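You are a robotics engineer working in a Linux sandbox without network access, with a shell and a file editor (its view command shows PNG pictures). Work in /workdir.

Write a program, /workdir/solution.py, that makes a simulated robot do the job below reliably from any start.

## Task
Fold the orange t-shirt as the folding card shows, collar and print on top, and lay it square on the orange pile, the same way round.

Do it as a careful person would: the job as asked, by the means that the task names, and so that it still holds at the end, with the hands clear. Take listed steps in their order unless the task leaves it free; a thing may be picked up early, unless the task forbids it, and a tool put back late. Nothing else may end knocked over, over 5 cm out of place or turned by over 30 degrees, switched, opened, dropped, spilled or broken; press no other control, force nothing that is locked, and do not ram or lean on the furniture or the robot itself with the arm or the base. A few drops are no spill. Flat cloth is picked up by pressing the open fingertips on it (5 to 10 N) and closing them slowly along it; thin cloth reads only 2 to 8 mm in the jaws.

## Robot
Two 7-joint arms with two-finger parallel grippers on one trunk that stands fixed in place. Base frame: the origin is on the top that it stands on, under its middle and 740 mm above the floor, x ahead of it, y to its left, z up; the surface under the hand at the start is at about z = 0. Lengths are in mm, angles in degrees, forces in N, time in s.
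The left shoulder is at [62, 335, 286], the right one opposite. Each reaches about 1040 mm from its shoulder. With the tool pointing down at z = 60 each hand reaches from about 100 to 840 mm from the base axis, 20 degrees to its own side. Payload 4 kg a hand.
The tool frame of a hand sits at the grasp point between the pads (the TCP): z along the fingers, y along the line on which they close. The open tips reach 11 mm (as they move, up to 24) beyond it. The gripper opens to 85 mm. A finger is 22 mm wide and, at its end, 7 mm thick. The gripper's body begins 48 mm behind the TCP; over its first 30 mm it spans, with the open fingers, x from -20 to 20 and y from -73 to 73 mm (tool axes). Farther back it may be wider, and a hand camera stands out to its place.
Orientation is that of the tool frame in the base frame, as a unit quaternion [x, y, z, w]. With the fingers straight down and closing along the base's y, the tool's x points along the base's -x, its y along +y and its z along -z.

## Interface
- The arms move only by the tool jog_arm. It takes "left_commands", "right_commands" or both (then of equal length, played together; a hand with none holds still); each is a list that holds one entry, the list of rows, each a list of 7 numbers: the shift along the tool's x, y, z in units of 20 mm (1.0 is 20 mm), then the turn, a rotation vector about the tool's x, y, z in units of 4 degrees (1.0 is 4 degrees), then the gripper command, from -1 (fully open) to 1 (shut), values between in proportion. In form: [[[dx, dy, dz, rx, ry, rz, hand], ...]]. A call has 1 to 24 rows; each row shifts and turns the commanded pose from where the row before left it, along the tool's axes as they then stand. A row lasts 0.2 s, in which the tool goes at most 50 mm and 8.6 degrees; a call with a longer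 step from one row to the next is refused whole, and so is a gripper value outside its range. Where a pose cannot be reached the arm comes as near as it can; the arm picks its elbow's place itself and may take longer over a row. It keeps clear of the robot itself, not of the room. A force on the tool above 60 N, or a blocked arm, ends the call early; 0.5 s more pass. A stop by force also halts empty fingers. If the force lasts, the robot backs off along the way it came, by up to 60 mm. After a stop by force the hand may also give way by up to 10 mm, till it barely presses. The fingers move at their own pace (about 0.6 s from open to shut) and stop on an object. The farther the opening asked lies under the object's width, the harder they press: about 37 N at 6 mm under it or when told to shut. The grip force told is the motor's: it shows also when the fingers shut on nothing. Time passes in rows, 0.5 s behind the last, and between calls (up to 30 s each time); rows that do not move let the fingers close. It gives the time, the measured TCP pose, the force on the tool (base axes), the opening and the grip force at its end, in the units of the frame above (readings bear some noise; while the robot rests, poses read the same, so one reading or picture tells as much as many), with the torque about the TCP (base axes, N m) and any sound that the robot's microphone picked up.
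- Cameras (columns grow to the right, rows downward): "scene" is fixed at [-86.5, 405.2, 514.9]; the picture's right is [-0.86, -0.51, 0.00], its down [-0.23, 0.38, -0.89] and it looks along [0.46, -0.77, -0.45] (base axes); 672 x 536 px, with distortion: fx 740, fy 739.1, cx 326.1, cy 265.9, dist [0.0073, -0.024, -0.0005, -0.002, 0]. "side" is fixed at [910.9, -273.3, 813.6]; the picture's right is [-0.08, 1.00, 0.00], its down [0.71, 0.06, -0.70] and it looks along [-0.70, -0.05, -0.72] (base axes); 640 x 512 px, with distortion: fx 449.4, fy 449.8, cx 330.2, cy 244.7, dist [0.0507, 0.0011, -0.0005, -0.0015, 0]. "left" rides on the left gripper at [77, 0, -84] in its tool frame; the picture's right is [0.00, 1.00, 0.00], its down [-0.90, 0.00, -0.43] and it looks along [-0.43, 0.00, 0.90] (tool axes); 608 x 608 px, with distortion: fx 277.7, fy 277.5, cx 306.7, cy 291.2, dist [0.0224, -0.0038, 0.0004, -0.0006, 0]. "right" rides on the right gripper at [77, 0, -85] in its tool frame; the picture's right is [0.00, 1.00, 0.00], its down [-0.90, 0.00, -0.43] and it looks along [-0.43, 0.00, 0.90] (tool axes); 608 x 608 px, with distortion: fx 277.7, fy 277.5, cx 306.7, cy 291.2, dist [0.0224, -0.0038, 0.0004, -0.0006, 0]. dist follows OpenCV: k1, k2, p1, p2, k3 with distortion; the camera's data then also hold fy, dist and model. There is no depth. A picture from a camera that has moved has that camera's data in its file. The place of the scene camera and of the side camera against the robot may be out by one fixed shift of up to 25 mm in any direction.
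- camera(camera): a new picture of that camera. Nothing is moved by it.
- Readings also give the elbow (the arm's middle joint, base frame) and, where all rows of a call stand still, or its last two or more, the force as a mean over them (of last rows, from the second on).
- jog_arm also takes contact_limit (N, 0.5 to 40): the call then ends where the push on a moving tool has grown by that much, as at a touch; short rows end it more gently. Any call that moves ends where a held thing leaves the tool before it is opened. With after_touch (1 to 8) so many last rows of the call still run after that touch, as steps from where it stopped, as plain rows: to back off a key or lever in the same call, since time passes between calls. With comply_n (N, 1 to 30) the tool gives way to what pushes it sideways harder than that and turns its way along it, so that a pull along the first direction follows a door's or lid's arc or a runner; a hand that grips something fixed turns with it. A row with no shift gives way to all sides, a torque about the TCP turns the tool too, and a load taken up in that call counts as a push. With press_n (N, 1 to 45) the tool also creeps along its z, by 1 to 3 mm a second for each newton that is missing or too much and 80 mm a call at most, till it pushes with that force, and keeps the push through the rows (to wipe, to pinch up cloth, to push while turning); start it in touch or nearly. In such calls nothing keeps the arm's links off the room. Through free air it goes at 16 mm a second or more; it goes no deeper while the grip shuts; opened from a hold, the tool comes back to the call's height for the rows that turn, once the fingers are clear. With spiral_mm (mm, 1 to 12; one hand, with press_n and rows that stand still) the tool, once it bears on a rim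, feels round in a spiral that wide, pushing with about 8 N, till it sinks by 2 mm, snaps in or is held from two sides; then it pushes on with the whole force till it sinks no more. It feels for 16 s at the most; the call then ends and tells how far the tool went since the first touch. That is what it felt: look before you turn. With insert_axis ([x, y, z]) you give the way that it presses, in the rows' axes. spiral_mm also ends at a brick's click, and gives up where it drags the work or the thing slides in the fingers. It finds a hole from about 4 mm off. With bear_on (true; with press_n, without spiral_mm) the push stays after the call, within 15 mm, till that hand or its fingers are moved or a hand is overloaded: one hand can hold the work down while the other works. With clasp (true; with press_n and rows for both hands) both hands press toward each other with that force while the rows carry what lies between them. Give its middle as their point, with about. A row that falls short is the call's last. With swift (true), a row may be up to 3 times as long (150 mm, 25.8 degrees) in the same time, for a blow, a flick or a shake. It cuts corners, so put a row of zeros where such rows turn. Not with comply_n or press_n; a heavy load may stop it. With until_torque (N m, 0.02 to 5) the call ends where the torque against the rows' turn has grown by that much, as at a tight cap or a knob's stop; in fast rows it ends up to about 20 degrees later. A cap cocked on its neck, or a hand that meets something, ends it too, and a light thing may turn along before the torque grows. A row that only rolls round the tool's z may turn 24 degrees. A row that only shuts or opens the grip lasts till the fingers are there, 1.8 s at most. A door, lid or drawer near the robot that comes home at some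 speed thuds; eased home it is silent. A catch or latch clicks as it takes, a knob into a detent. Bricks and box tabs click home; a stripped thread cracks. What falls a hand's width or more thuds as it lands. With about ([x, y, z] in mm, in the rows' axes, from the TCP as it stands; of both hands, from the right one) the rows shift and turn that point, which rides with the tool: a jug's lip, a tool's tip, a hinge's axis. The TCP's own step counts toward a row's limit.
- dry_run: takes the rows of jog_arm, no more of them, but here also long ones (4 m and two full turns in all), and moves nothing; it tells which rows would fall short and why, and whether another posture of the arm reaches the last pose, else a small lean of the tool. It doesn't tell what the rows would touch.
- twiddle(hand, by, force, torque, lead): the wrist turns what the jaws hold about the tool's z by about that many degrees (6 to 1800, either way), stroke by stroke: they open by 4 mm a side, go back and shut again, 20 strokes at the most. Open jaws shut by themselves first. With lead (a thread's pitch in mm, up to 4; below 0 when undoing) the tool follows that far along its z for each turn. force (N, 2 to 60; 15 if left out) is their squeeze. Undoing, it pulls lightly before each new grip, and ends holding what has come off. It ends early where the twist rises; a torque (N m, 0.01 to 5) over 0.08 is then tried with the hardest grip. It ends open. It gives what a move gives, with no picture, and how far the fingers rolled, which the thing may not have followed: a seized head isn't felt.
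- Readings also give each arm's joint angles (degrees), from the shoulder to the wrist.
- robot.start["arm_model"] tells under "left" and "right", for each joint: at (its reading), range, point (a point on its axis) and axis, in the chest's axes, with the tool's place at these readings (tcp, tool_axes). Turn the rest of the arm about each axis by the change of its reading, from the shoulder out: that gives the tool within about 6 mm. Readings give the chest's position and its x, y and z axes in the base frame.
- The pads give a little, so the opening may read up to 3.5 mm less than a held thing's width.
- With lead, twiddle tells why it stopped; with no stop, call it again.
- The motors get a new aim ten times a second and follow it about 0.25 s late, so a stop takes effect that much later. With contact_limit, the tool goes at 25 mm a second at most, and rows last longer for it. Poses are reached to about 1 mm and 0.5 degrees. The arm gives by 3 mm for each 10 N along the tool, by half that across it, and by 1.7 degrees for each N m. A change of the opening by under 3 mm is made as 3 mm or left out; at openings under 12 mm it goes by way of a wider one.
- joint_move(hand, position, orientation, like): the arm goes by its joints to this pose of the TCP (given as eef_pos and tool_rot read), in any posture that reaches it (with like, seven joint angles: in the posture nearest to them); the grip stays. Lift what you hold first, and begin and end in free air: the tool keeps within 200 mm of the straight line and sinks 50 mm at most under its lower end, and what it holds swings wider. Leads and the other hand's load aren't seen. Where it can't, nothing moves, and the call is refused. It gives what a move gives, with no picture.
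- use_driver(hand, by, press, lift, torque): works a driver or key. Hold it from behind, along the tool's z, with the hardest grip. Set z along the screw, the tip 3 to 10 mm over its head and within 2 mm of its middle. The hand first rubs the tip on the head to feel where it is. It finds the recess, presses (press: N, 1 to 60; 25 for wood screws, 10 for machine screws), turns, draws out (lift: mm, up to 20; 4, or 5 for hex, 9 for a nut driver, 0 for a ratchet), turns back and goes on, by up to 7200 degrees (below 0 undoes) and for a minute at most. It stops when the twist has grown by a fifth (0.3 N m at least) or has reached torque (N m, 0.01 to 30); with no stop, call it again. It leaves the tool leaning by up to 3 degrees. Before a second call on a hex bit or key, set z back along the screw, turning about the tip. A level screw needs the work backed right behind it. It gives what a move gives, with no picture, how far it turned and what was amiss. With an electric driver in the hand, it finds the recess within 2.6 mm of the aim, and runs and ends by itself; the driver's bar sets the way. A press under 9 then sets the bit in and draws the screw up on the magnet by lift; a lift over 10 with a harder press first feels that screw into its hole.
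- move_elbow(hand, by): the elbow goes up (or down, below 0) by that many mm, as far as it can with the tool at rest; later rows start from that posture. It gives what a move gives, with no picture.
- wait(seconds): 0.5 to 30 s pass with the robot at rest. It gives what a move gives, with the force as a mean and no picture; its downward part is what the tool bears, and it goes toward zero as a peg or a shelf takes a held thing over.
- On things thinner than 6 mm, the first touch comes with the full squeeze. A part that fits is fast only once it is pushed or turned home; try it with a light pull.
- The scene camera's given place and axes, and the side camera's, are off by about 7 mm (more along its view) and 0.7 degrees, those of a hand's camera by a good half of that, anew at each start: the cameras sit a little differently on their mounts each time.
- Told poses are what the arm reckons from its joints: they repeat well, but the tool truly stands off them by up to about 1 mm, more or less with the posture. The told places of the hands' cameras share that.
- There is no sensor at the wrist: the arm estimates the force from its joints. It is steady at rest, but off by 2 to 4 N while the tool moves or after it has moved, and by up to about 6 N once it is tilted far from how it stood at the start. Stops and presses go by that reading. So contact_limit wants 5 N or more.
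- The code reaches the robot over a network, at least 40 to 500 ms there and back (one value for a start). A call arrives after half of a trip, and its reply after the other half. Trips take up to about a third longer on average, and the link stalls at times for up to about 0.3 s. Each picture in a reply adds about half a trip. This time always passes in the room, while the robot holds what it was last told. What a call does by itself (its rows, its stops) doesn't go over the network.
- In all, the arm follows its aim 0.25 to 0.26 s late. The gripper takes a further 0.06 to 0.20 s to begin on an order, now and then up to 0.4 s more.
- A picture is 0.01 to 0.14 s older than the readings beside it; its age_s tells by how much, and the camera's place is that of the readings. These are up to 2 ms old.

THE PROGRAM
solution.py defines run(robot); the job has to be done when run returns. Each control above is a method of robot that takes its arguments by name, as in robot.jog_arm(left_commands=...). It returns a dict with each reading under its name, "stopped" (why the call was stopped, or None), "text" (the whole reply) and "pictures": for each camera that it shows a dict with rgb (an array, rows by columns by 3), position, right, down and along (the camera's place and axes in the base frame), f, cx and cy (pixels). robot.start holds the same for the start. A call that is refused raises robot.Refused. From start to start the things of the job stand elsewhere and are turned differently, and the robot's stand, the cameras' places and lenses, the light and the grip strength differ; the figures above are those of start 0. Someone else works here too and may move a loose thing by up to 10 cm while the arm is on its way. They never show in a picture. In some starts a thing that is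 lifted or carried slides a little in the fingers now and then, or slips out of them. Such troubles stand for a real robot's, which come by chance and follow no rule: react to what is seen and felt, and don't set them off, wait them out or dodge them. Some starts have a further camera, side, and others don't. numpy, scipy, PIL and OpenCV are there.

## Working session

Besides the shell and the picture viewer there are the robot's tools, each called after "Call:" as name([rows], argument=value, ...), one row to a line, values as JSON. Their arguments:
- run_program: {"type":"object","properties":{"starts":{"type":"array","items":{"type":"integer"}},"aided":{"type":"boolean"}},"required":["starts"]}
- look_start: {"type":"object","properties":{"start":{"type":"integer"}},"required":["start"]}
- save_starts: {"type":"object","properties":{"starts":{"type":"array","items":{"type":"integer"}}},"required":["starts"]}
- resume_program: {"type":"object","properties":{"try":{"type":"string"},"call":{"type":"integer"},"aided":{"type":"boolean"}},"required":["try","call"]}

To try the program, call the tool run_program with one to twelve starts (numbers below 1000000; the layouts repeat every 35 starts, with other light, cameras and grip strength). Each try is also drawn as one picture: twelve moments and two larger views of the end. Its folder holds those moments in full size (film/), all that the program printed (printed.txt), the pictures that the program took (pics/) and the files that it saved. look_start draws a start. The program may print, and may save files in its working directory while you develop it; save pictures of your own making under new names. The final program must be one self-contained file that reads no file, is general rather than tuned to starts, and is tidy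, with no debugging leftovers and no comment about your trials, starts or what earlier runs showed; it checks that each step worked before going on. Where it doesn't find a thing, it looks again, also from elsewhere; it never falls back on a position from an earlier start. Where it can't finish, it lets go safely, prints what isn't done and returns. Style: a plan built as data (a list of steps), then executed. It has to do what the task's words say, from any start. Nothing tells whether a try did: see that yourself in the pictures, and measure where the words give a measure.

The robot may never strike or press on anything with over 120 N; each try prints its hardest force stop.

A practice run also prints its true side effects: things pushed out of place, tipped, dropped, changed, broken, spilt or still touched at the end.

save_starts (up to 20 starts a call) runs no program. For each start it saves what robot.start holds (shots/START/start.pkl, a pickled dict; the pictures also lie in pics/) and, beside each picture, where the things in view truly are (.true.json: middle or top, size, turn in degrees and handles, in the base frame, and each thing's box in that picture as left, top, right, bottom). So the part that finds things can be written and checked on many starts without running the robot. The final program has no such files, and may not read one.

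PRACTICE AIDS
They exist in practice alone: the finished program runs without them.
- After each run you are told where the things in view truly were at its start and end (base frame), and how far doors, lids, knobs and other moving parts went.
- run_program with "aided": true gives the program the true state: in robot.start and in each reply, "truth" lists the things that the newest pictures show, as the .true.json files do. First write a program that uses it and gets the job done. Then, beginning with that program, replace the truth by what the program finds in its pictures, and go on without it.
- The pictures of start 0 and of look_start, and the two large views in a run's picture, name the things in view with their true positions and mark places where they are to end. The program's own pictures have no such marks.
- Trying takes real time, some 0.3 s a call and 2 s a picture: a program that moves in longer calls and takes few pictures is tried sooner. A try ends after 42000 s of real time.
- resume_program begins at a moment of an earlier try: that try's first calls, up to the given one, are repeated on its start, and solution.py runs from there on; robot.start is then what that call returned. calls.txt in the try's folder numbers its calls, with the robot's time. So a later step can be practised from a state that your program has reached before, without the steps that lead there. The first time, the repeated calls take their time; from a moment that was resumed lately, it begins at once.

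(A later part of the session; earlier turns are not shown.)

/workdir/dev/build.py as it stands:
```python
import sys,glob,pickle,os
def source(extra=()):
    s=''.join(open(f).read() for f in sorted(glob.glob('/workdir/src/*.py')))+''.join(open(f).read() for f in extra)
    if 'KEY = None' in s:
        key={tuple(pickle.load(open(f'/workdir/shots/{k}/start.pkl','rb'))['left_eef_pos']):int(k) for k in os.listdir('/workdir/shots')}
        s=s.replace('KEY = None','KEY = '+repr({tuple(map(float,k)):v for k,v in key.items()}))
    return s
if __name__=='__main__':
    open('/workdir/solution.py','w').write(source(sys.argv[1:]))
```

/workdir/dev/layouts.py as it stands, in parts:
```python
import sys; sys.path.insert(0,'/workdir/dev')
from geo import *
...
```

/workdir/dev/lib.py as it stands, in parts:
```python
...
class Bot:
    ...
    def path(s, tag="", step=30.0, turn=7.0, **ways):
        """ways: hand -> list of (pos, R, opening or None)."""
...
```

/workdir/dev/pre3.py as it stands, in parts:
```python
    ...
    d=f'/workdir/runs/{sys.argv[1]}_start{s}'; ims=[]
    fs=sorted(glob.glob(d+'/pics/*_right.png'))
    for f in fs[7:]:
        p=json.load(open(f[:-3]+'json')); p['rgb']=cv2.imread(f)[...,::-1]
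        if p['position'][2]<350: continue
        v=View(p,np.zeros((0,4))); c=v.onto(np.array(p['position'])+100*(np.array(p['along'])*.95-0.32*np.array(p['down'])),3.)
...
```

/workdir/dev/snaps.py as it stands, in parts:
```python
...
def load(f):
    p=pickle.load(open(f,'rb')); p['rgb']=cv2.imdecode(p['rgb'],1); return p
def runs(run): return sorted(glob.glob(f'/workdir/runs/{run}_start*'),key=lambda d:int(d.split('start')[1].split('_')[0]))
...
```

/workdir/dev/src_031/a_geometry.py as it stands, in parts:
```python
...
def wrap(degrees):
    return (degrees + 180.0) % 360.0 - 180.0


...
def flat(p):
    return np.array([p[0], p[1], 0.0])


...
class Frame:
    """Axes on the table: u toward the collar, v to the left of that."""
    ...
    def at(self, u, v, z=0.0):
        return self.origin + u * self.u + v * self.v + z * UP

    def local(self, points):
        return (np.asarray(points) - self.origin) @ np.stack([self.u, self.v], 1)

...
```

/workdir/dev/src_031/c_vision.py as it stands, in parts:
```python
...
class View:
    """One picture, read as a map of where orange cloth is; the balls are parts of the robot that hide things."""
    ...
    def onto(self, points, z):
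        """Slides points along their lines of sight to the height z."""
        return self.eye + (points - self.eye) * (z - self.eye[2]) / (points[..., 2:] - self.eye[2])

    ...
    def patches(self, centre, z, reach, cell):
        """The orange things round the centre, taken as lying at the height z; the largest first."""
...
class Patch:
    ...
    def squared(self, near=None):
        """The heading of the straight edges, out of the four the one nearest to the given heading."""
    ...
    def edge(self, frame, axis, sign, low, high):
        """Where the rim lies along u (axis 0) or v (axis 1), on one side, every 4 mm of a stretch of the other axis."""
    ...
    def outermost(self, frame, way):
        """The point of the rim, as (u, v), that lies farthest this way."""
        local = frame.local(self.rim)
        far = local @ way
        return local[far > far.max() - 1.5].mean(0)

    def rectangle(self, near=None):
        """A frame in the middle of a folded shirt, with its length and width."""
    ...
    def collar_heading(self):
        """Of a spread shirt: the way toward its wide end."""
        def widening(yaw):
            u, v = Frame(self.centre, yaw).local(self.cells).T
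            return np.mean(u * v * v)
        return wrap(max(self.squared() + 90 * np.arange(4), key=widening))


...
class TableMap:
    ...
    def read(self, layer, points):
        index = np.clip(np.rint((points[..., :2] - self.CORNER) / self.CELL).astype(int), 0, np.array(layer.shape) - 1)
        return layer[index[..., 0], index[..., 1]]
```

View /workdir/view/pre.png

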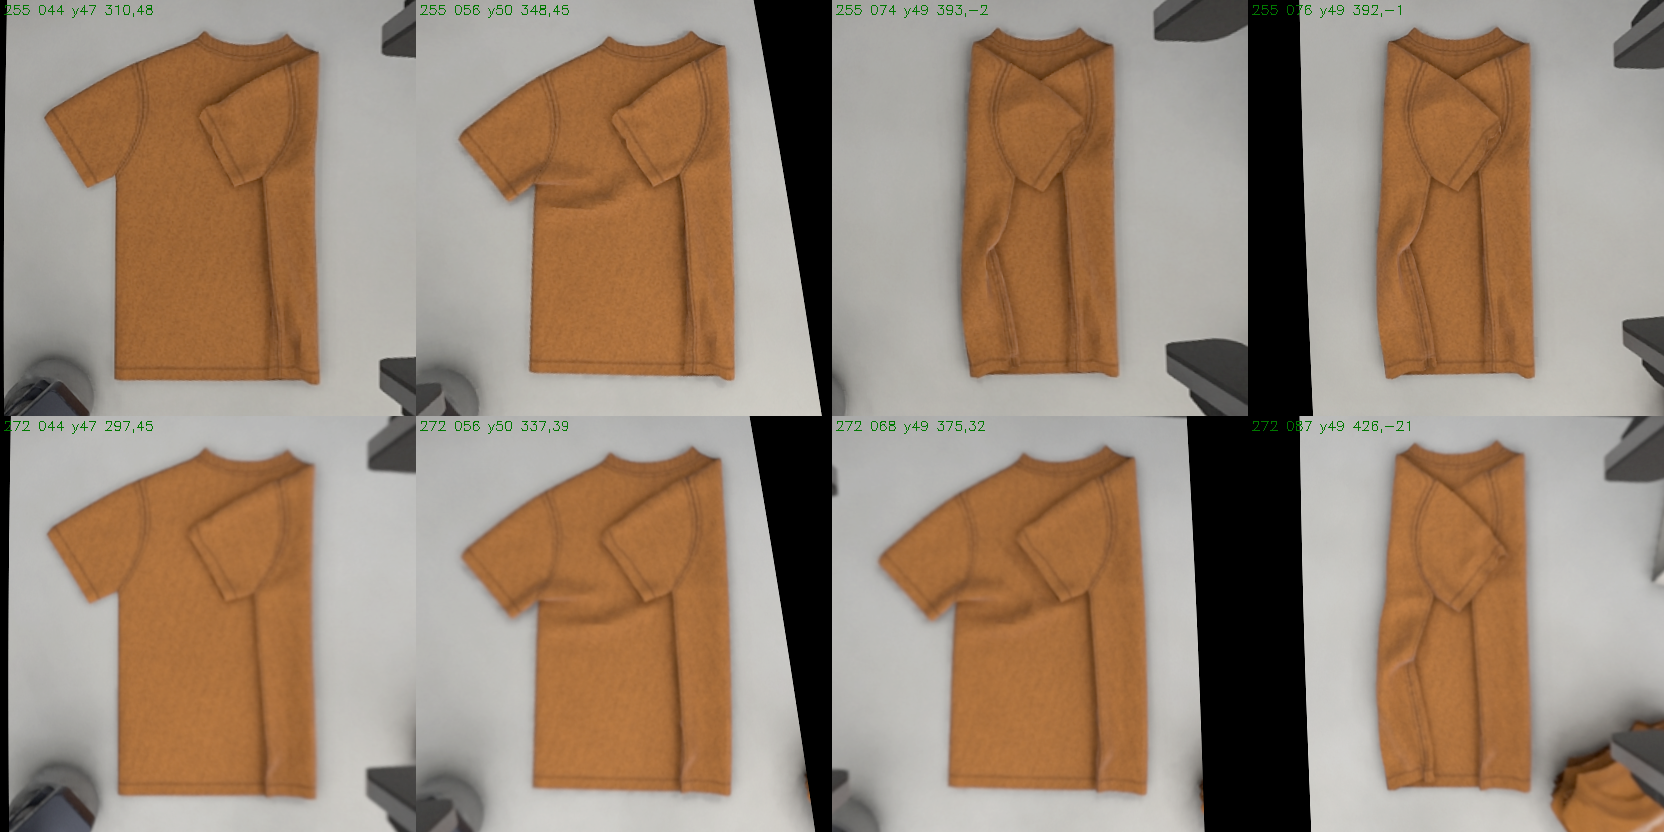

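```bash
cd /workdir; ls runs | sed 's/_.*//' | uniq -c | tail -14; cat > dev/bend.py <<'EOF'
"""usage: bend.py runs... : sleeve tips at each look before the hem fold"""
import sys,json; sys.path.insert(0,'/workdir/dev')
from layouts import *
from snaps import *
import build; exec(build.source())
from multiprocessing import Pool
def one(d):
    out=[]; fs=sorted(glob.glob(d+'/pics/*_right.png')); yaw=None; prev=None; pk=None
    for f in fs[4:]:
        p=json.load(open(f[:-3]+'json'))
        if p['position'][2]<350: continue
        p['rgb']=cv2.imread(f)[...,::-1]
        v=View(p,np.zeros((0,4))); c=v.onto(np.array(p['position'])+100*(np.array(p['along'])*.95-0.32*np.array(p['down'])),3.)
        q=[x for x in v.patches(flat(c),3.,430,1.25) if not x.printed and np.linalg.norm(x.centre-flat(c))<100]
        if not q: continue
        q=q[0]
        if q.area<60000:
            pk=q.rectangle(yaw)[1:]; break
        yaw=q.collar_heading() if yaw is None else q.squared(yaw)
        F=Frame(q.centre,yaw); F=Frame(F.at(np.median(q.edge(F,0,-1,-50,50)),0),yaw)
        for _ in range(2):
            E=[q.edge(F,1,sg,20,220) for sg in (1,-1)]
            sl=np.mean([np.median(e[-20:]-e[:20])/(4*(len(e)-20)) for e in E]); F=Frame(F.origin,F.yaw+np.degrees(sl)); F=Frame(F.at(np.median(q.edge(F,0,-1,-50,50)),0),F.yaw)
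        stage=0 if q.area>135000 else 1 if q.area>95000 else 2
        tips=[q.outermost(F,[0,sg])[0] for sg in (1,-1)]
        if stage==2:
            e=lambda a,b:[np.median(q.edge(F,1,sg,a,b)) for sg in (1,-1)]
            lo,mid,hi=e(20,60),e(170,230),e(360,400); tips=[np.mean(hi)-np.mean(e(20,220)),lo[0]-lo[1],mid[0]-mid[1],hi[0]-hi[1]]
        if prev and prev[0]==stage:
            w=prev[1].local(q.centre)-prev[1].local(prev[3])
            if np.linalg.norm(w)>15 or abs(wrap(F.yaw-prev[1].yaw))>5: out.append('s%d(%d,%d,%d)'%(stage,*w,wrap(F.yaw-prev[1].yaw))+str(np.round(np.subtract(tips,prev[2]))[:2 if stage==0 else 1].astype(int).tolist()).replace(' ',''))
        prev=(stage,F,tips,q.centre); yaw=F.yaw
    return d.split('/')[-1].replace('start','')+' '+' '.join(out)+' | '+' '.join('%d'%x for x in prev[2])+(' pk %d'%pk[1] if pk else '')
if __name__=='__main__':
    with Pool(4) as P:
        for r in P.imap(one,[d for run in sys.argv[1:] for d in runs(run)]): print(r)
EOF
nproc; OMP_NUM_THREADS=1 python3 dev/bend.py 026 027 031 032 033
```

```text
      1 020
      1 021
      1 022
     12 023
      1 024
     12 025
     12 026
     12 027
      1 028
      1 029
      1 030
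     12 031
     12 032
     12 033
2multiprocessing.pool.RemoteTraceback: 
"""
Traceback (most recent call last):
  File "/workdir/dev/bend.py", line 33, in one
    return d.split('/')[-1].replace('start','')+' '+' '.join(out)+' | '+' '.join('%d'%x for x in prev[2])+(' pk %d'%pk[1] if pk else '')
                                                                                                 ~~~~^^^
TypeError: 'NoneType' object is not subscriptable
"""

The above exception was the direct cause of the following exception:

Traceback (most recent call last):
  File "/workdir/dev/bend.py", line 36, in <module>
    for r in P.imap(one,[d for run in sys.argv[1:] for d in runs(run)]): print(r)
             ~~~~~~^^^^^^^^^^^^^^^^^^^^^^^^^^^^^^^^^^^^^^^^^^^^^^^^^^^^
TypeError: 'NoneType' object is not subscriptable
```

```bash
cd /workdir; for r in 023 025 026 027 031 032 033; do d=$(ls -d runs/${r}_* | head -1); echo $d $(ls $d/pics 2>/dev/null | wc -l) $(ls $d/*.pkl 2>/dev/null | wc -l); done; df -h /workdir | tail -1
python3 - <<'EOF'
s=open('/workdir/dev/bend.py').read()
s=s.replace("fs=sorted(glob.glob(d+'/pics/*_right.png'));","fs=sorted(glob.glob(d+'/v*_right.pkl')) or sorted(glob.glob(d+'/pics/*_right.png'))[1:];")
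s=s.replace("fs[4:]","fs[3:]").replace("p=json.load(open(f[:-3]+'json'))","p=load(f) if f[-1]=='l' else json.load(open(f[:-3]+'json'))").replace("        p['rgb']=cv2.imread(f)[...,::-1]","        if f[-1]=='g': p['rgb']=cv2.imread(f)[...,::-1]").replace('Pool(4)','Pool(2)')
s=s.replace("    return d.split","    if prev is None: return d+' none'\n    return d.split")
open('/workdir/dev/bend.py','w').write(s)
EOF
OMP_NUM_THREADS=1 python3 dev/bend.py 026 027 031 032 033
```

```text
runs/023_start36 0 36
runs/025_start104 0 36
runs/026_start140 0 31
runs/027_start159 0 31
runs/031_start176 66 0
runs/032_start211 66 29
runs/033_start245 70 0
/dev/vda        252G  4.3G   77G   6% /
026_140 s2(78,39,0)[0] | -1 187 189 189 pk 193
026_143 s0(13,-11,0)[-1,0] s1(99,0,-9)[-4] | -2 183 186 188 pk 193
026_144 s2(151,-47,17)[6] | 4 189 188 184 pk 192
026_145 s2(76,-35,7)[4] | 6 176 176 175 pk 184
026_146 s0(-8,13,0)[1,0] s2(141,-35,17)[5] | 6 179 177 179 pk 183
026_149  | -2 185 187 193 pk 196
026_150 s0(-15,-5,0)[0,0] s1(3,-31,5)[-16] | -2 183 179 176 pk 186
026_152 s0(8,13,0)[1,0] s2(59,19,0)[1] | -1 186 188 188 pk 193
026_153 s0(-4,15,0)[3,-1] | 0 185 184 175 pk 187
026_155 s2(97,2,8)[4] | 0 186 187 186 pk 189
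026_156  | -2 186 183 176 pk 195
026_157  | 0 183 181 175 pk 188
027_159 s2(58,6,15)[7] | 8 191 187 185 pk 197
027_160 s1(139,-14,7)[-8] | -4 174 180 181 pk 187
027_162 s0(2,19,0)[1,-1] s1(-11,-10,0)[3] s2(119,-36,-1)[3] | 0 177 178 181 pk 180
027_164  | 3 180 180 178 pk 186
027_167 s0(17,0,0)[0,0] s1(1,-34,5)[-22] | -1 194 188 183 pk 201
027_168  | 0 190 189 179 pk 198
027_169  | 2 172 173 168 pk 182
027_170 s0(13,-6,0)[0,0] s2(116,-72,15)[8] | 5 181 179 177 pk 184
027_171 s2(95,-14,16)[5] | 4 188 185 184 pk 192
027_172 s0(-15,11,0)[-1,2] s0(3,-25,0)[-1,1] s1(10,12,0)[1] | -6 178 179 187 pk 187
027_173  | -3 183 184 181 pk 191
027_174 s2(105,-55,15)[10] | 8 179 180 180 pk 187
031_176  | -3 181 182 180 pk 188
031_177 s0(-12,12,0)[1,1] | -1 178 175 173 pk 182
031_178 s1(80,-17,-9)[-1] | 0 184 188 188 pk 193
031_182  | 0 186 184 191 pk 194
031_183 s0(-10,-13,0)[0,1] s0(22,2,0)[-1,0] | 0 185 186 184 pk 194
031_186  | -4 187 189 191 pk 193
031_189 s1(80,-50,-3)[-17] | -5 189 190 183 pk 197
031_193 s0(0,35,0)[-1,-11] | 3 190 188 176 pk 195
031_196  | -2 186 185 181 pk 191
031_198 s1(80,1,-8)[-4] | 0 181 186 185 pk 189
031_201 s2(47,59,-5)[-8] | -9 187 186 185 pk 194
031_204  | -2 176 172 177 pk 181
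032_211 s0(11,-14,0)[-1,-2] | 1 179 179 175 pk 185
032_212 s2(36,-1,-7)[-2] | -4 190 188 184 pk 193
032_213 s1(99,-38,-9)[-5] | -3 188 190 191 pk 195
032_217  | 0 182 184 180 pk 190
032_224 s1(79,-51,-2)[-12] | -6 188 188 187 pk 195
032_228  | -3 190 187 178 pk 195
032_232 s2(115,-35,-2)[5] | 0 185 189 192 pk 196
032_236 s2(80,77,1)[-4] | -4 185 182 184 pk 193
032_237 s1(20,-28,1)[-32] s1(1,-34,0)[-3] | -6 199 194 176 pk 205
032_238 s0(11,10,0)[1,0] | -4 180 183 186 pk 189
032_239  | -1 186 185 189 pk 193
032_241 s2(97,-31,14)[12] | 10 190 184 185 pk 195
033_245 s2(97,37,-8)[-1] | -6 181 184 190 pk 191
033_247 s0(-3,16,0)[1,-1] | -3 182 184 185 pk 189
033_248 s1(81,-16,-9)[-2] | -2 177 182 182 pk 184
033_253 s0(15,1,0)[1,-2] | -2 193 192 188 pk 197
033_255 s1(23,-30,1)[-38] | -8 197 196 187 pk 205
033_261  | 2 187 183 172 pk 192
033_265 s1(98,-8,13)[-24] | -3 183 182 176 pk 183
033_266  | 0 182 184 182 pk 191
033_267 s2(118,-37,-1)[2] | -1 189 190 194 pk 198
033_271 s2(98,81,1)[-1] | -6 184 189 195 pk 193
033_272 s1(21,-33,1)[-39] s1(19,-33,-1)[-7] | -12 193 193 172 pk 197
033_275 s2(118,-73,15)[11] | 13 185 181 180 pk 193
```

```bash
cd /workdir; cat src/d_* src/f_*; cat dev/x8.py dev/build.py dev/ed.py; head -20 dev/t_two.py; cat dev/mockall.sh
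```

```text
# ---------------------------------------------------------------- choosing postures

STANDING_HEIGHT = 275.0
OVERHANG = 75.0  # of an arm beyond the top's far edge
WRIST_TO_TCP = 309.0


@dataclass
class Stroke:
    """One way for a hand to do something: named runs of poses, and what speaks against this way."""
    cost: float
    phases: dict
    tilt: tuple = None
    posture: np.ndarray = None
    balls: np.ndarray = None

    @property
    def poses(self):
        return [pose for run in self.phases.values() for pose in run]


def crowding(room, wanted):
    return np.where(room < -4, np.inf, (np.maximum(wanted - room, 0) / 10) ** 2)


class Planner:
    """Picks strokes and postures that keep off the joint stops, the robot and what stands on the table."""

    def __init__(self, start):
        self.arms = {hand: Arm(start, hand) for hand in HANDS}
        self.pile = None
        self.table = TableMap()
        self.random = np.random.default_rng(0)
        self.doubt = 0.0  # blurs the costs after a mishap, so that another way gets its turn
        self.balked = np.zeros((0, 3))  # where strokes began that the robot would not do

    def room(self, hand, balls, floor=None):
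        """Free millimetres round an arm. The fingers may touch the table and the pile unless a floor is given."""
        other = self.arms[OTHER[hand]]
        fixed, own = np.vstack([MAST_BALLS, other.column + [0, 0, 0, 6]]), self.arms[hand].column
        rooms = [gaps(balls, RADII, fixed[:, :3], fixed[:, 3]),
                 gaps(balls[..., ON_HAND, :], RADII[ON_HAND], own[:, :3], own[:, 3])]
        counted = RADII > (16 if floor is None else 0)
        centres, radii = balls[..., counted, :], RADII[counted]
        rooms.append((centres[..., 2] - radii).min(-1) + (20 if floor is None else -floor))
        if self.pile:
            beyond = np.concatenate([np.abs(self.pile.frame.local(centres)) - self.pile.size / 2 - 8,
                                     centres[..., 2:] - self.pile.top + (15 if floor is None else -30)], -1)
            rooms.append((np.linalg.norm(np.maximum(beyond, 0), axis=-1) - radii).min(-1))
        aside = self.table.read(self.table.to_standing, centres) + np.clip(centres[..., 2], 0, 200) / 5
        rooms.append((np.hypot(aside, np.maximum(centres[..., 2] - STANDING_HEIGHT, 0)) - radii).min(-1))
        rooms.append((self.table.depth + OVERHANG - centres @ self.table.away - radii).min(-1))
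        return np.min(rooms, 0)

    def rate(self, hand, strokes, now):
        """The strokes that the hand can do, each in every fit posture, the best first."""
        if not strokes:
            return []
        arm = self.arms[hand]
        seeds = [arm.postures(stroke.poses[0]) for stroke in strokes]
        index = np.repeat(np.arange(len(strokes)), len(seeds[0]))
        places, axes, openings = (np.array([[getattr(pose, name) for pose in stroke.poses] for stroke in strokes])[index]
                                  for name in ("p", "R", "gap"))
        q = wrap(arm.track(np.vstack(seeds), places[:, 0], axes[:, 0], 12)[0])
        first, balls, least = q, np.zeros((*openings.shape, len(RADII), 3)), np.full((2, len(q)), np.inf)
        alive = np.arange(len(q))
        for k in range(places.shape[1]):
            q, miss = arm.track(q, places[alive, k], axes[alive, k], 3)
            balls[alive, k] = arm.balls(q, openings[alive, k])
            least[:, alive] = np.minimum(least[:, alive], [self.room(hand, balls[alive, k]), arm.slack(q)])
            fit = (miss < 3) & (least[0, alive] > -4) & (least[1, alive] > 2)
            alive, q = alive[fit], q[fit]
            if not len(alive):
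                return []
        costs = (crowding(least[0], 22) + crowding(2.5 * least[1], 28) + np.abs(first - now).sum(1) / 800
                 + (np.maximum(560 - balls[:, :, 4, 2].mean(1), 0) / 150) ** 2
                 + 2 * (np.linalg.norm(places[:, :1] - self.balked, axis=2) < 30).sum(1)
                 + self.random.uniform(0, self.doubt, len(first)))
        rated = [replace(strokes[index[k]], cost=strokes[index[k]].cost + costs[k], posture=first[k], balls=balls[k])
                 for k in alive]
        return sorted(rated, key=lambda stroke: stroke.cost)

    def choose(self, alternatives, now):
        """Each alternative lists strokes for both hands; gives the cost and the best pair that keeps apart."""
        best = (np.inf, None)
        for strokes in alternatives:
            rated = {}
            for hand in HANDS:
                rated[hand] = self.rate(hand, strokes[hand], now[hand])[:70]
                if not rated[hand] or rated[hand][0].cost > best[0]:
                    break
            else:
                rights = np.array([stroke.balls[::2] for stroke in rated["right"]])
                for left in rated["left"]:
                    if left.cost + rated["right"][0].cost < best[0]:
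                        apart = gaps(left.balls[::2], SHY_RADII, rights, SHY_RADII).min(1)
                        costs = left.cost + crowding(apart, 14) + [stroke.cost for stroke in rated["right"]]
                        if costs.min() < best[0]:
                            best = (costs.min(), {"left": left, "right": rated["right"][costs.argmin()]})
        return best

    def unease(self, alternatives, frame, places):
        """A quick guess at how awkward the strokes would be with the frame moved to each of the places."""
        def of_hand(hand, stroke):
            poses = [pose for phase in ("close", "over", "lift") for pose in stroke.phases.get(phase, ())]
            tools = np.array([pose.p for pose in poses if pose.p[2] < 60])
            wrists = np.array([pose.p - WRIST_TO_TCP * pose.R[:, 2] for pose in poses])
            reach = np.linalg.norm(carried(wrists, frame, places) - self.arms[hand].points[1], axis=2)
            off_mast = np.linalg.norm(carried(tools, frame, places)[..., :2] - [30, 0], axis=2)
            return sum((np.maximum(short, 0).max(1) / 35) ** 2 for short in (285 - reach, reach - 670, 1.5 * (150 - off_mast)))
        return np.min([sum(of_hand(hand, strokes[0]) for hand, strokes in alternative.items())
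                       for alternative in alternatives], 0)

    def route(self, hand, start, goal, other, gap):
        """Postures to go through, by the joints, past the other arm's balls; None if there is no way."""
        arm, shares = self.arms[hand], np.linspace(0, 1, 17)[:, None]

        def rooms(q):
            balls = arm.balls(q, gap)
            return np.stack([self.room(hand, balls), self.room(hand, balls, floor=70), gaps(balls, SHY_RADII, other, SHY_RADII) - 5], 1)

        def is_free(a, b):
            q = (a[:, None] + shares * (b - a)[:, None]).reshape(-1, 7)
            tool = arm.chain(q)[0].reshape(len(a), -1, 3)
            line = tool[:, :1] + shares * (tool[:, -1:] - tool[:, :1])
            strays = np.linalg.norm(tool - line, axis=2).max(1) > 170
            sinks = tool[..., 2].min(1) < line[..., 2].min(1) - 35
            return (rooms(q) >= wanted).reshape(len(a), -1).all(1) & ~strays & ~sinks

        at_start, at_goal = rooms(np.array([start, goal]))
        if at_goal[2] < -20:
            return None
        wanted = np.minimum(np.minimum(at_start, at_goal) - 3, 15)
        if is_free(start[None], goal[None])[0]:
            return [goal]
        for spread in (0.6, 1.0, 1.5):
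            vias = start + self.random.uniform(0, 1, (120, 1)) * (goal - start)
            vias += spread * self.random.normal(0, [20, 18, 15, 18, 12, 18, 25], vias.shape)
            vias = vias[arm.slack(vias) > 5]
            vias = vias[is_free(np.tile(start, (len(vias), 1)), vias) & is_free(vias, np.tile(goal, (len(vias), 1)))]
            if len(vias):
                return [min(vias, key=lambda q: np.linalg.norm(q - start) + np.linalg.norm(q - goal)), goal]
        return None


# ---------------------------------------------------------------- moving

class Body:
    """The robot's hands and cameras, in the base frame."""

    def __init__(self, robot):
        self.robot = robot
        self.now = robot.start
        self.planner = Planner(robot.start)
        self.asked = {hand: self.opening(hand) for hand in HANDS}
        self.mounts = {hand: np.zeros(6) for hand in HANDS}

    def call(self, name, **arguments):
        try:
            self.now = {**self.now, "stopped": None, **getattr(self.robot, name)(**arguments)}
        except self.robot.Refused as refusal:
            raise Trouble(f"the robot refused: {refusal}") from refusal
        return self.now["stopped"]

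    def pose(self, hand):
        return Pose(np.array(self.now[hand + "_eef_pos"], float),
                    Rotation.from_quat(self.now[hand + "_tool_rot"]).as_matrix(), self.asked[hand])

    def joints(self, hand):
        return np.array(self.now[hand + "_joint angles"], float)

    def opening(self, hand):
        return float(self.now[hand + "_opening"])

    def balls(self, hand, q=None):
        return self.planner.arms[hand].balls((self.joints(hand) if q is None else q)[None], self.opening(hand))[0]

    def view(self, picture, *hiding):
        own = [part for hand, arm in self.planner.arms.items() for part in (arm.column, np.c_[self.balls(hand), RADII])]
        return View(picture, np.vstack([MAST_BALLS, *own, *hiding]))

    def snap(self, camera, *hiding):
        self.call("camera", camera=camera)
        return self.view(self.now["pictures"][camera], *hiding).remounted(self.mounts[camera])

    def row(self, a, b, gap):
        spin = np.degrees(Rotation.from_matrix(a.R.T @ b.R).as_rotvec())
        return np.r_[a.R.T @ (b.p - a.p) / 20, spin / 4, np.clip(1 - gap / 42.5, -1, 1)].tolist()

    def play(self, paths, step=48.0, **options):
        """Leads the hands through their lists of poses together. Gives the reason if that was cut short."""
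        rows, last = {hand: [] for hand in paths}, {hand: self.pose(hand) for hand in paths}
        for goals in zip(*paths.values()):
            count = max(rows_needed(last[hand], goal, step) for hand, goal in zip(paths, goals))
            for (hand, goal), k in itertools.product(zip(paths, goals), range(count)):
                pose = between(last[hand], goal, 1 / (count - k))
                rows[hand].append(self.row(last[hand], pose, goal.gap))
                last[hand] = pose
        for first in range(0, max(map(len, rows.values()), default=0), 24):
            part = {hand: rows[hand][first:first + 24] for hand in paths}
            stopped = self.call("jog_arm", **{hand + "_commands": [part[hand]] for hand in paths}, **options)
            self.asked.update({hand: (1 - part[hand][-1][6]) * 42.5 for hand in paths})
            if stopped:
                return stopped
        return None

    def perform(self, strokes, phase, **options):
        """Plays one phase of the strokes that have it."""
        return self.play({hand: stroke.phases[phase] for hand, stroke in strokes.items() if phase in stroke.phases}, **options)

    def press(self, strokes, phase, force):
        """Plays a phase with the fingertips pressing, from the height at which they stand."""
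        paths = {}
        for hand, stroke in strokes.items():
            if phase in stroke.phases:
                run = stroke.phases[phase]
                paths[hand] = [pose.raised(self.pose(hand).p[2] - run[0].p[2]) for pose in run[:1] + run]
        return self.play(paths, step=25.0, press_n=force)

    def choose(self, alternatives):
        """A hand that an alternative leaves out goes to rest."""
        resting = {hand: rest_strokes(arm) for hand, arm in self.planner.arms.items()}
        return self.planner.choose([{**resting, **strokes} for strokes in alternatives],
                                   {hand: self.joints(hand) for hand in HANDS})

    def itinerary(self, legs):
        """Postures for the legs (hand, goal) in turn, or None if one of them has no way."""
        at, stops = {hand: self.joints(hand) for hand in HANDS}, []
        for hand, goal in legs:
            way = self.planner.route(hand, at[hand], goal, self.balls(OTHER[hand], at[OTHER[hand]]), self.opening(hand))
            if way is None:
                return None
            stops += [(hand, q) for q in way]
            at[hand] = goal
        return stops

    def take_up(self, strokes):
        """Brings both arms into the postures in which their strokes begin, first the one that has more room there."""
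        hands = sorted(HANDS, key=lambda hand: -gaps(self.balls(hand, strokes[hand].posture), RADII, self.balls(OTHER[hand]), RADII))
        goals, rests = ([(hand, chosen[hand].posture) for hand in hands] for chosen in (strokes, self.choose([{}])[1]))
        orders = (goals, goals[::-1], [rests[1], *goals], [rests[0], *goals[::-1]], rests + goals, rests[::-1] + goals[::-1])
        stops = next((stops for stops in map(self.itinerary, orders) if stops is not None), None)
        if stops is None:
            raise Trouble("the arms find no free way")
        for hand, q in stops:
            stopped = self.swing(hand, q)
            if stopped:
                raise Trouble(f"the {hand} arm was stopped on its way: {stopped}")

    def swing(self, hand, q):
        """Goes to a posture by the joints; where the robot finds no such way, the tool is led along the same path."""
        places, axes = self.planner.arms[hand].chain(np.linspace(self.joints(hand), q, 13)[1:])[:2]
        if np.linalg.norm(places[-1] - self.pose(hand).p) < 6 and np.abs(q - self.joints(hand)).max() < 10:
            return None
        try:
            return self.call("joint_move", hand=hand, position=places[-1].tolist(),
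                             orientation=Rotation.from_matrix(axes[-1]).as_quat().tolist(), like=q.tolist())
        except Trouble:
            return self.play({hand: [Pose(p, R, min(self.asked[hand], 30.0)) for p, R in zip(places, axes)]})

    def rehearse(self, strokes):
        """The hands whose strokes would fall short by the robot's own reckoning."""
        commands = {}
        for hand, stroke in strokes.items():
            if "down" in stroke.phases:
                poses = stroke.poses
                run = [self.pose(hand)] + [poses[round(k)] for k in np.linspace(0, len(poses) - 1, 24)]
                commands[hand + "_commands"] = [[self.row(a, b, b.gap) for a, b in zip(run, run[1:])]]
        if not commands:
            return []
        self.call("dry_run", **commands)
        shortfalls = re.findall(r"(left|right) hand would fall short.*?short by ([\d.]+) mm", self.now["text"])
        return [hand for hand, short in shortfalls if float(short) > 6]

    def get_ready(self, alternatives):
        """Picks the best of the alternatives, goes to its start and gives its strokes."""
        for _ in range(6):
            strokes = self.choose(alternatives)[1]
            if strokes is None:
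                break
            self.take_up(strokes)
            failed = [strokes[hand].phases for hand in self.rehearse(strokes)]
            if not failed:
                return strokes
            self.planner.balked = np.vstack([self.planner.balked, *(phases["down"][0].p for phases in failed)])
            alternatives = [{hand: [stroke for stroke in ways if all(stroke.phases is not phases for phases in failed)]
                             for hand, ways in alternative.items()} for alternative in alternatives]
        raise Trouble("it lies out of the arms' reach")

    def withdraw(self):
        """Sets down what the hands hold, opens them and lifts them clear."""
        shut = {hand: self.pose(hand) for hand in HANDS if self.asked[hand] < 5}
        if shut:
            drop = min(pose.p[2] for pose in shut.values()) - 45
            self.play({hand: [pose.raised(-max(drop, 0))] for hand, pose in shut.items()}, contact_limit=10)
            self.play({hand: [replace(self.pose(hand), gap=40.0)] * 3 for hand in shut})
        for hand in HANDS:
            if self.pose(hand).p[2] < 180:
                self.play({hand: [self.pose(hand).raised(190 - self.pose(hand).p[2])]})
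def peek(job, tag):
    TAG[0] = tag; b = job.body; pile = job.planner.pile; P = pile.frame; r = lambda x: str(np.round(x).astype(int).tolist()).replace(' ', '')
    job.look(pile.frame, pile.size / 2 + 40, pile.top + 20, is_any)
    for t in things(b.truth):
        if "neck" in t:
            c = P.local(np.array(t['corners'])); c = c[np.lexsort((c[:, 1], c[:, 0] > np.mean(c[:, 0])))]; o = np.array(t['own_corners'])
            print(tag, 'top', int(t['top_z']), 'mid', r(P.local(np.array(t['centre']))), 'corn', r(c), 'hem', r(P.local(o[:2])), 'neck', r(P.local(np.array(t['neck']))))

def run(robot):
    robot.start.update(RES["model"]); job = Job(robot); b = job.body
    pile = job.planner.pile = RES["pile"]; print(V); peek(job, "before"); f = pile.frame
    for k, (du, dv, spin, force) in enumerate(V["moves"]):
        ways = slide_strokes(f.at(0, 0), f, Frame(f.at(du, dv), f.yaw + spin), pile.top + 7)
        st = b.get_ready([{hand: ways} for hand in HANDS]); h = next(h for h in HANDS if "along" in st[h].phases)
        job.finish_phase(st, "down"); f0 = b.now[h + "_force"]; z0 = b.pose(h).p[2] - finger_reach(b.opening(h)) - pile.top
        s = b.press(st, "along", force); print(h, f0, b.now[h + "_force"], "z %.0f %.0f" % (z0, b.pose(h).p[2] - finger_reach(b.opening(h)) - pile.top), b.opening(h), s); job.finish_phase(st, "off"); peek(job, f"s{k}")
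        print([(t["centre"], t["yaw"]) for t in things(b.truth) if t["name"].startswith("folded")])
import sys,glob,pickle,os
def source(extra=()):
    s=''.join(open(f).read() for f in sorted(glob.glob('/workdir/src/*.py')))+''.join(open(f).read() for f in extra)
    if 'KEY = None' in s:
        key={tuple(pickle.load(open(f'/workdir/shots/{k}/start.pkl','rb'))['left_eef_pos']):int(k) for k in os.listdir('/workdir/shots')}
        s=s.replace('KEY = None','KEY = '+repr({tuple(map(float,k)):v for k,v in key.items()}))
    return s
if __name__=='__main__':
    open('/workdir/solution.py','w').write(source(sys.argv[1:]))
def sub(f,a,b,n=1):
    f='/workdir/src/'+f; s=open(f).read(); assert s.count(a)>=1,(f,a); open(f,'w').write(s.replace(a,b) if n==0 else s.replace(a,b,n))
def cut(f,a,b,new):
    f='/workdir/src/'+f; s=open(f).read(); i=s.index(a); j=s.index(b,i) if b else len(s); open(f,'w').write(s[:i]+new+s[j:])
A,B,C,D,E,F,G,H='a_geometry.py b_arms.py c_vision.py d_planning.py e_strokes.py f_body.py g_job.py h_run.py'.split()
import sys; sys.path.insert(0,'dev')
from mock import *
G={}; exec(build.source(),G); globals().update({k:v for k,v in G.items() if k[0]!='_'})
def planner(s):
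    r=Mock(s,G); P=Planner(r.start); P.pile=Pile(r.P,np.array([219.,180]),62.)
    room=P.room; P.room=lambda h,b,floor=None: np.minimum(room(h,b,floor),gaps(b,RADII,r.card[::3],np.zeros(len(r.card[::3]))))
    return r,P
def lay2(pile,sign,flip,pitch,lean0,lean,length=224,bite=60):
    frame,hang=pile.frame,length-bite; v=sign*65
    axes=lambda lean: turn(frame.v,lean)@turn(frame.u,-pitch)@upright(-flip*frame.u)
    foot,end=-length/2,-length/2+hang-6
    poses=[tips_at(frame.at(foot+5,v,pile.top+hang+30),axes(lean0),0.)]
    for a in np.linspace(0,np.pi/2,5)[1:]:
        n=(np.sin(a)**1.4+np.cos(a)**1.4)**(1/1.4)
        poses.append(tips_at(frame.at(foot+(end-foot)*np.sin(a)/n,v,pile.top+12+(hang-12)*np.cos(a)/n),axes(np.interp(a,[0,np.pi/2],[lean0,lean])),0.))
    poses+=[tips_at(frame.at(end+w,v,pile.top+z),axes(lean),28.) for w,z in((30,12),(65,12),(70,80))]
    s=Stroke((pitch/35)**2+((lean-20)/35)**2+((lean0-10)/50)**2,dict(lay=poses)); s.phases['x']=[]; NAME[id(poses)]=(flip,pitch,lean0,lean); return s
NAME={}
if __name__=='__main__':
  for s in map(int,sys.argv[1:]):
export OMP_NUM_THREADS=1 OPENBLAS_NUM_THREADS=1; cd /workdir
(python3 dev/mock.py $(seq 0 17) > /tmp/m1.txt 2>&1 &  python3 dev/mock.py $(seq 18 34) > /tmp/m2.txt 2>&1; wait); cat /tmp/m1.txt /tmp/m2.txt | sed "s/'//g; s/fold2; /F/g; s/, joint)/J/g; s/, jog)//g; s/: (/ /g; s/slide /s/g"
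```

```bash
cd /workdir; cat dev/mock.py; sed -n 28,48p runs/033_start255/calls.txt | tr '\n' ';'
```

```text
"""Kinematic stand-in for the robot with a paper-like shirt; catches flow errors and collisions."""
import sys,time; sys.path.insert(0,'/workdir/dev')
from layouts import *
import build
from scipy.spatial.transform import Rotation as Rot
class Refused(Exception): pass
SH=np.array([(0,165),(258,164),(243,201),(335,257),(403,140),(447,52),(430,0)],float); SH=np.vstack([SH,(SH*[1,-1])[-2::-1]])
class Mock:
    Refused=Refused
    def __init__(s,start,G,events=None):
        s.G=G; d=pickle.load(open(f'/workdir/shots/{start%35}/start.pkl','rb')); s.L=L=layout(start); F=G['Frame']
        s.arms={h:G['Arm'](d,h) for h in G['HANDS']}; s.q={h:np.array(d[h+'_joint angles'],float) for h in s.arms}; s.gap={h:85. for h in s.arms}
        s.S=F(L['hem'],L['yaw']); s.P=F(*(L['pile'] or (np.array([230,-480.,0]),-5.))); s.cam=d['pictures']; s.t=0; s.cloth_t=0; s.events=events or {}
        m=np.zeros((460,540),np.uint8); cv2.fillPoly(m,[np.array([(v+270,u) for u,v in SH]).astype(np.int32)],1); u,v=np.nonzero(m[::2,::2]); s.mat=np.c_[u*2.,v*2.-270]
        s.pts=s.S.at(s.mat[:,:1],s.mat[:,1:]); s.grip={}; s.worst={}; s.log=[]; s.on_pile=False; s.moves=0; s.pics=0; s.n={}
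        t=L['card']; s.C=F(np.array(t['centre'])*[1,1,0],t['yaw']+90) if t else None
        s.card=np.array([s.C.at(-96+z*0.36,v,z) for z in range(0,266,15) for v in range(-210,211,15)]) if t else np.array([[5e3,0,0]])
        s.start={**d,**s.read(),'pictures':{h:s.render(h) for h in s.arms}}
    def tool(s,h): p,R=s.arms[h].chain(s.q[h][None])[:2]; return p[0],R[0]
    def read(s,stopped=None):
        r=dict(t=s.t,stopped=stopped,text='',pictures={})
        for h in s.arms:
            p,R=s.tool(h); r.update({h+'_eef_pos':p,h+'_tool_rot':Rot.from_matrix(R).as_quat(),h+'_joint angles':s.q[h].copy(),h+'_opening':max(s.gap[h],4. if h in s.grip else 0),h+'_force':np.zeros(3),h+'_finger_force':0})
        return r
    def render(s,h):
        c=s.cam[h]; p,R=s.tool(h); eye=p+R@[77,0,-84.5]; ax=np.array([[0,1,0],[-.9028,0,-.43],[-.43,0,.9028]])@R.T
        y,x=np.indices((608,608)); rays=np.dstack([(x-c['cx'])/c['f'],(y-c['cy'])/c['f'],np.ones(x.shape)])@ax; rays[...,2]=np.minimum(rays[...,2],-1e-3)
        hit=lambda z:eye+rays*((z-eye[2])/rays[...,2:]); im=np.zeros((608,608,3),np.uint8); im[:]=(110,95,75); g=hit(0)
        rot=abs(s.S.yaw-45)<25; far=(g@s.G['heading'](45)<540) if rot else (g[...,0]<740)
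        im[far&(np.abs(g[...,1])<850)&(g[...,0]>-400)]=(190,190,188)
        m=np.zeros((800,900),np.uint8); ij=np.rint((s.pts[:,:2]+[400,900])/2).astype(int); m[ij[:,0],ij[:,1]]=255; m=cv2.morphologyEx(m,cv2.MORPH_CLOSE,np.ones((3,3),np.uint8))
        def cloth(z): g=hit(z); return cv2.remap(m,((g[...,1]+900)/2).astype(np.float32),((g[...,0]+400)/2).astype(np.float32),cv2.INTER_LINEAR)>127
        if not s.on_pile: im[cloth(3)]=(150,70,25)
        l=s.P.local(hit(51)); im[(np.abs(l)<[109.5,89.7]).all(-1)]=(150,70,25)
        if s.on_pile: im[cloth(72)]=(150,70,25)
        l=(s.on_pile or s.P).local(hit(80 if s.on_pile else 57)); im[(np.abs(l-[-19.5,0])<[55,50]).all(-1)&~(np.abs(l-[-19.5,0])<[45,40]).all(-1)]=(200,190,185)
        if s.C:
            n=s.C.u-.36*s.G['UP']; k=((s.C.at(-96,0)-eye)@n)/(rays@n+1e-9); g=eye+rays*k[...,None]; on=(k>0)&(g[...,2]>0)&(g[...,2]<265)&(np.abs(s.C.local(g)[...,1])<210)
            im[on]=(200,200,200); im[on&((x+y)%6<2)]=(60,60,60)
        return dict(rgb=im,position=eye,right=ax[0],down=ax[1],along=ax[2],f=c['f'],cx=c['cx'],cy=c['cy'])
    def camera(s,camera): s.pics+=1; return dict(text='',pictures={camera:s.render(camera)})
    def check(s,what):
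        G=s.G; B={h:a.balls(s.q[h][None],s.gap[h])[0] for h,a in s.arms.items()}; R=G['RADII']; M=G['MAST_BALLS']
        v=dict(arms=G['gaps'](B['left'],R,B['right'],R),card=min(G['gaps'](b,R,s.card,np.zeros(len(s.card))) for b in B.values()),mast=min(G['gaps'](b,R,M[:,:3],M[:,3]) for b in B.values()),
               slack=min(a.slack(s.q[h]) for h,a in s.arms.items()))
        for k,x in v.items():
            if x<s.worst.get(k,(1e9,))[0]: s.worst[k]=(int(x),what)
    def event(s,name):
        s.n[name]=s.n.get(name,0)+1; f=s.events.get((name,s.n[name]))
        return f(s) if f else None
    def joint_move(s,hand,position,orientation,like):
        a=s.q[hand].copy(); s.t+=1+np.abs(a-like).max()/35; s.moves+=1; s.event('move')
        for k in np.linspace(0,1,12): s.q[hand]=a+k*(np.array(like)-a); s.check('joint')
        return s.read()
    def dry_run(s,**k): return dict(text='every row is in reach',pictures={})
    def wait(s,seconds): s.t+=seconds; return s.read()
    def jog_arm(s,left_commands=None,right_commands=None,press_n=None,contact_limit=None):
        C={h:c[0] for h,c in(('left',left_commands),('right',right_commands)) if c}; n=len(next(iter(C.values()))); G=s.G; stop=None
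        assert 1<=n<=24 and all(len(c)==n for c in C.values()); aim={h:s.tool(h) for h in C}; first=dict(aim); dt=.5+.2*n; s.t+=dt
        if s.grip or press_n: s.cloth_t+=dt
        for k in range(n):
            let={}
            for h,c in C.items():
                r=np.array(c[k]); assert np.linalg.norm(r[:3])<=2.501 and np.linalg.norm(r[3:6])<=2.151 and abs(r[6])<=1,r
                p,R=aim[h]; aim[h]=(p+R@r[:3]*20,R@Rot.from_rotvec(np.radians(4*r[3:6])).as_matrix())
                q,miss=s.arms[h].track(s.q[h][None],aim[h][0][None],aim[h][1][None],4); s.q[h]=q[0]; s.gap[h]=(1-r[6])*42.5
                if miss[0]>3: s.log.append(f'miss {h} {miss[0]:.0f}')
                tip=aim[h][0]+24*aim[h][1][:,2]
                if h in s.grip: s.grip[h]['top']=max(s.grip[h]['top'],tip[2])
                if s.gap[h]>8 and h in s.grip: let[h]=(s.grip.pop(h),tip,aim[h][1])
                if press_n and s.gap[h]<.5 and h not in s.grip and tip[2]<90 and np.linalg.norm(s.pts[:,:2]-tip[:2],axis=1).min()<8 and not s.event('pinch'): s.grip[h]=dict(p=tip,R=aim[h][1],top=0)
            s.check('jog')
            if let: s.release(let)
        if press_n and not s.grip and all(s.gap[h]>75 for h in C):
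            h=next(iter(C)); (p0,R0),(p1,R1)=first[h],aim[h]; s.pts=(s.pts-p0*[1,1,0])@(R1@R0.T).T+p1*[1,1,0]; s.pts[:,2]=0; s.log.append('slide %s %.0f %.0f'%(h[0],np.linalg.norm(p1-p0),G['bearing']((R1@R0.T)[:,0])))
            if s.on_pile: s.on_pile=G['Frame']((R1@R0.T)@(s.on_pile.origin-p0*[1,1,0])+p1*[1,1,0],s.on_pile.yaw+G['bearing']((R1@R0.T)[:,0]))
        return s.read(stop)
    def release(s,let):
        G=s.G; a=np.mean([g['p'] for g,_,_ in let.values()],0)*[1,1,0]; b=np.mean([t for _,t,_ in let.values()],0); z=b[2]; b=b*[1,1,0]
        if z>50:
            (gl,tl,_),(gr,tr,_)=let['left'],let['right']; A=G['Frame'](a,G['bearing'](gl['p']-gr['p'])+90); B=G['Frame'](b,G['bearing'](tl-tr)-90)
            l=A.local(s.pts); s.pts=B.at(l[:,:1]+20,-l[:,1:]); s.on_pile=G['Frame'](s.pts.mean(0),B.yaw); s.log.append('laid %s'%s.P.local(s.pts.mean(0)).round()); return
        if np.linalg.norm(a-b)<30: return
        mids=[(g['p']+t)/2*[1,1,0] for g,t,_ in let.values()]; n=G['unit'](sum(G['unit'](G['flat'](g['p']-t)) for g,t,_ in let.values())); m=np.mean(mids,0)+n*1.5
        d=np.maximum((s.pts-m)@n,0); s.pts=s.pts-2*d[:,None]*n-15*n*(len(s.log)%2); s.log.append('fold%d'%len(let))
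def go(start,extra=(),events=None,verbose=False):
    G={}; exec(compile(build.source(extra),'sol','exec'),G); r=Mock(start,G,events); t0=time.process_time()
    if 'run' in G: G['run'](r)
    else:
        G["Job"].after=lambda s,p:None; job=G['Job'](r)
        try:
            for name,step,args in G['PLAN']: step(job,*args)
        except G['Trouble'] as e: r.log.append(f'TROUBLE {name}: {e}')
    print(start,'; '.join(r.log),r.worst,'t %.0f cloth %.0f moves %d pics %d cpu %.0f'%(r.t,r.cloth_t,r.moves,r.pics,time.process_time()-t0),flush=True); return r
if __name__=='__main__':
    for s in sys.argv[1:]: go(int(s))
28 65.4 s joint_move;29 69.3 s joint_move;30 72.5 s joint_move;31 74.6 s jog_arm;32 74.7 s camera;33 80.4 s joint_move;34 80.4 s camera;35 89.1 s joint_move;36 89.1 s dry_run;37 89.2 s camera;38 90.7 s jog_arm;39 93.8 s jog_arm;40 94.9 s jog_arm;41 95.6 s jog_arm;42 101.5 s joint_move;43 101.5 s camera;44 106.2 s joint_move;45 109.7 s joint_move;46 113.9 s joint_move;47 113.9 s dry_run;48 114.0 s camera;
```

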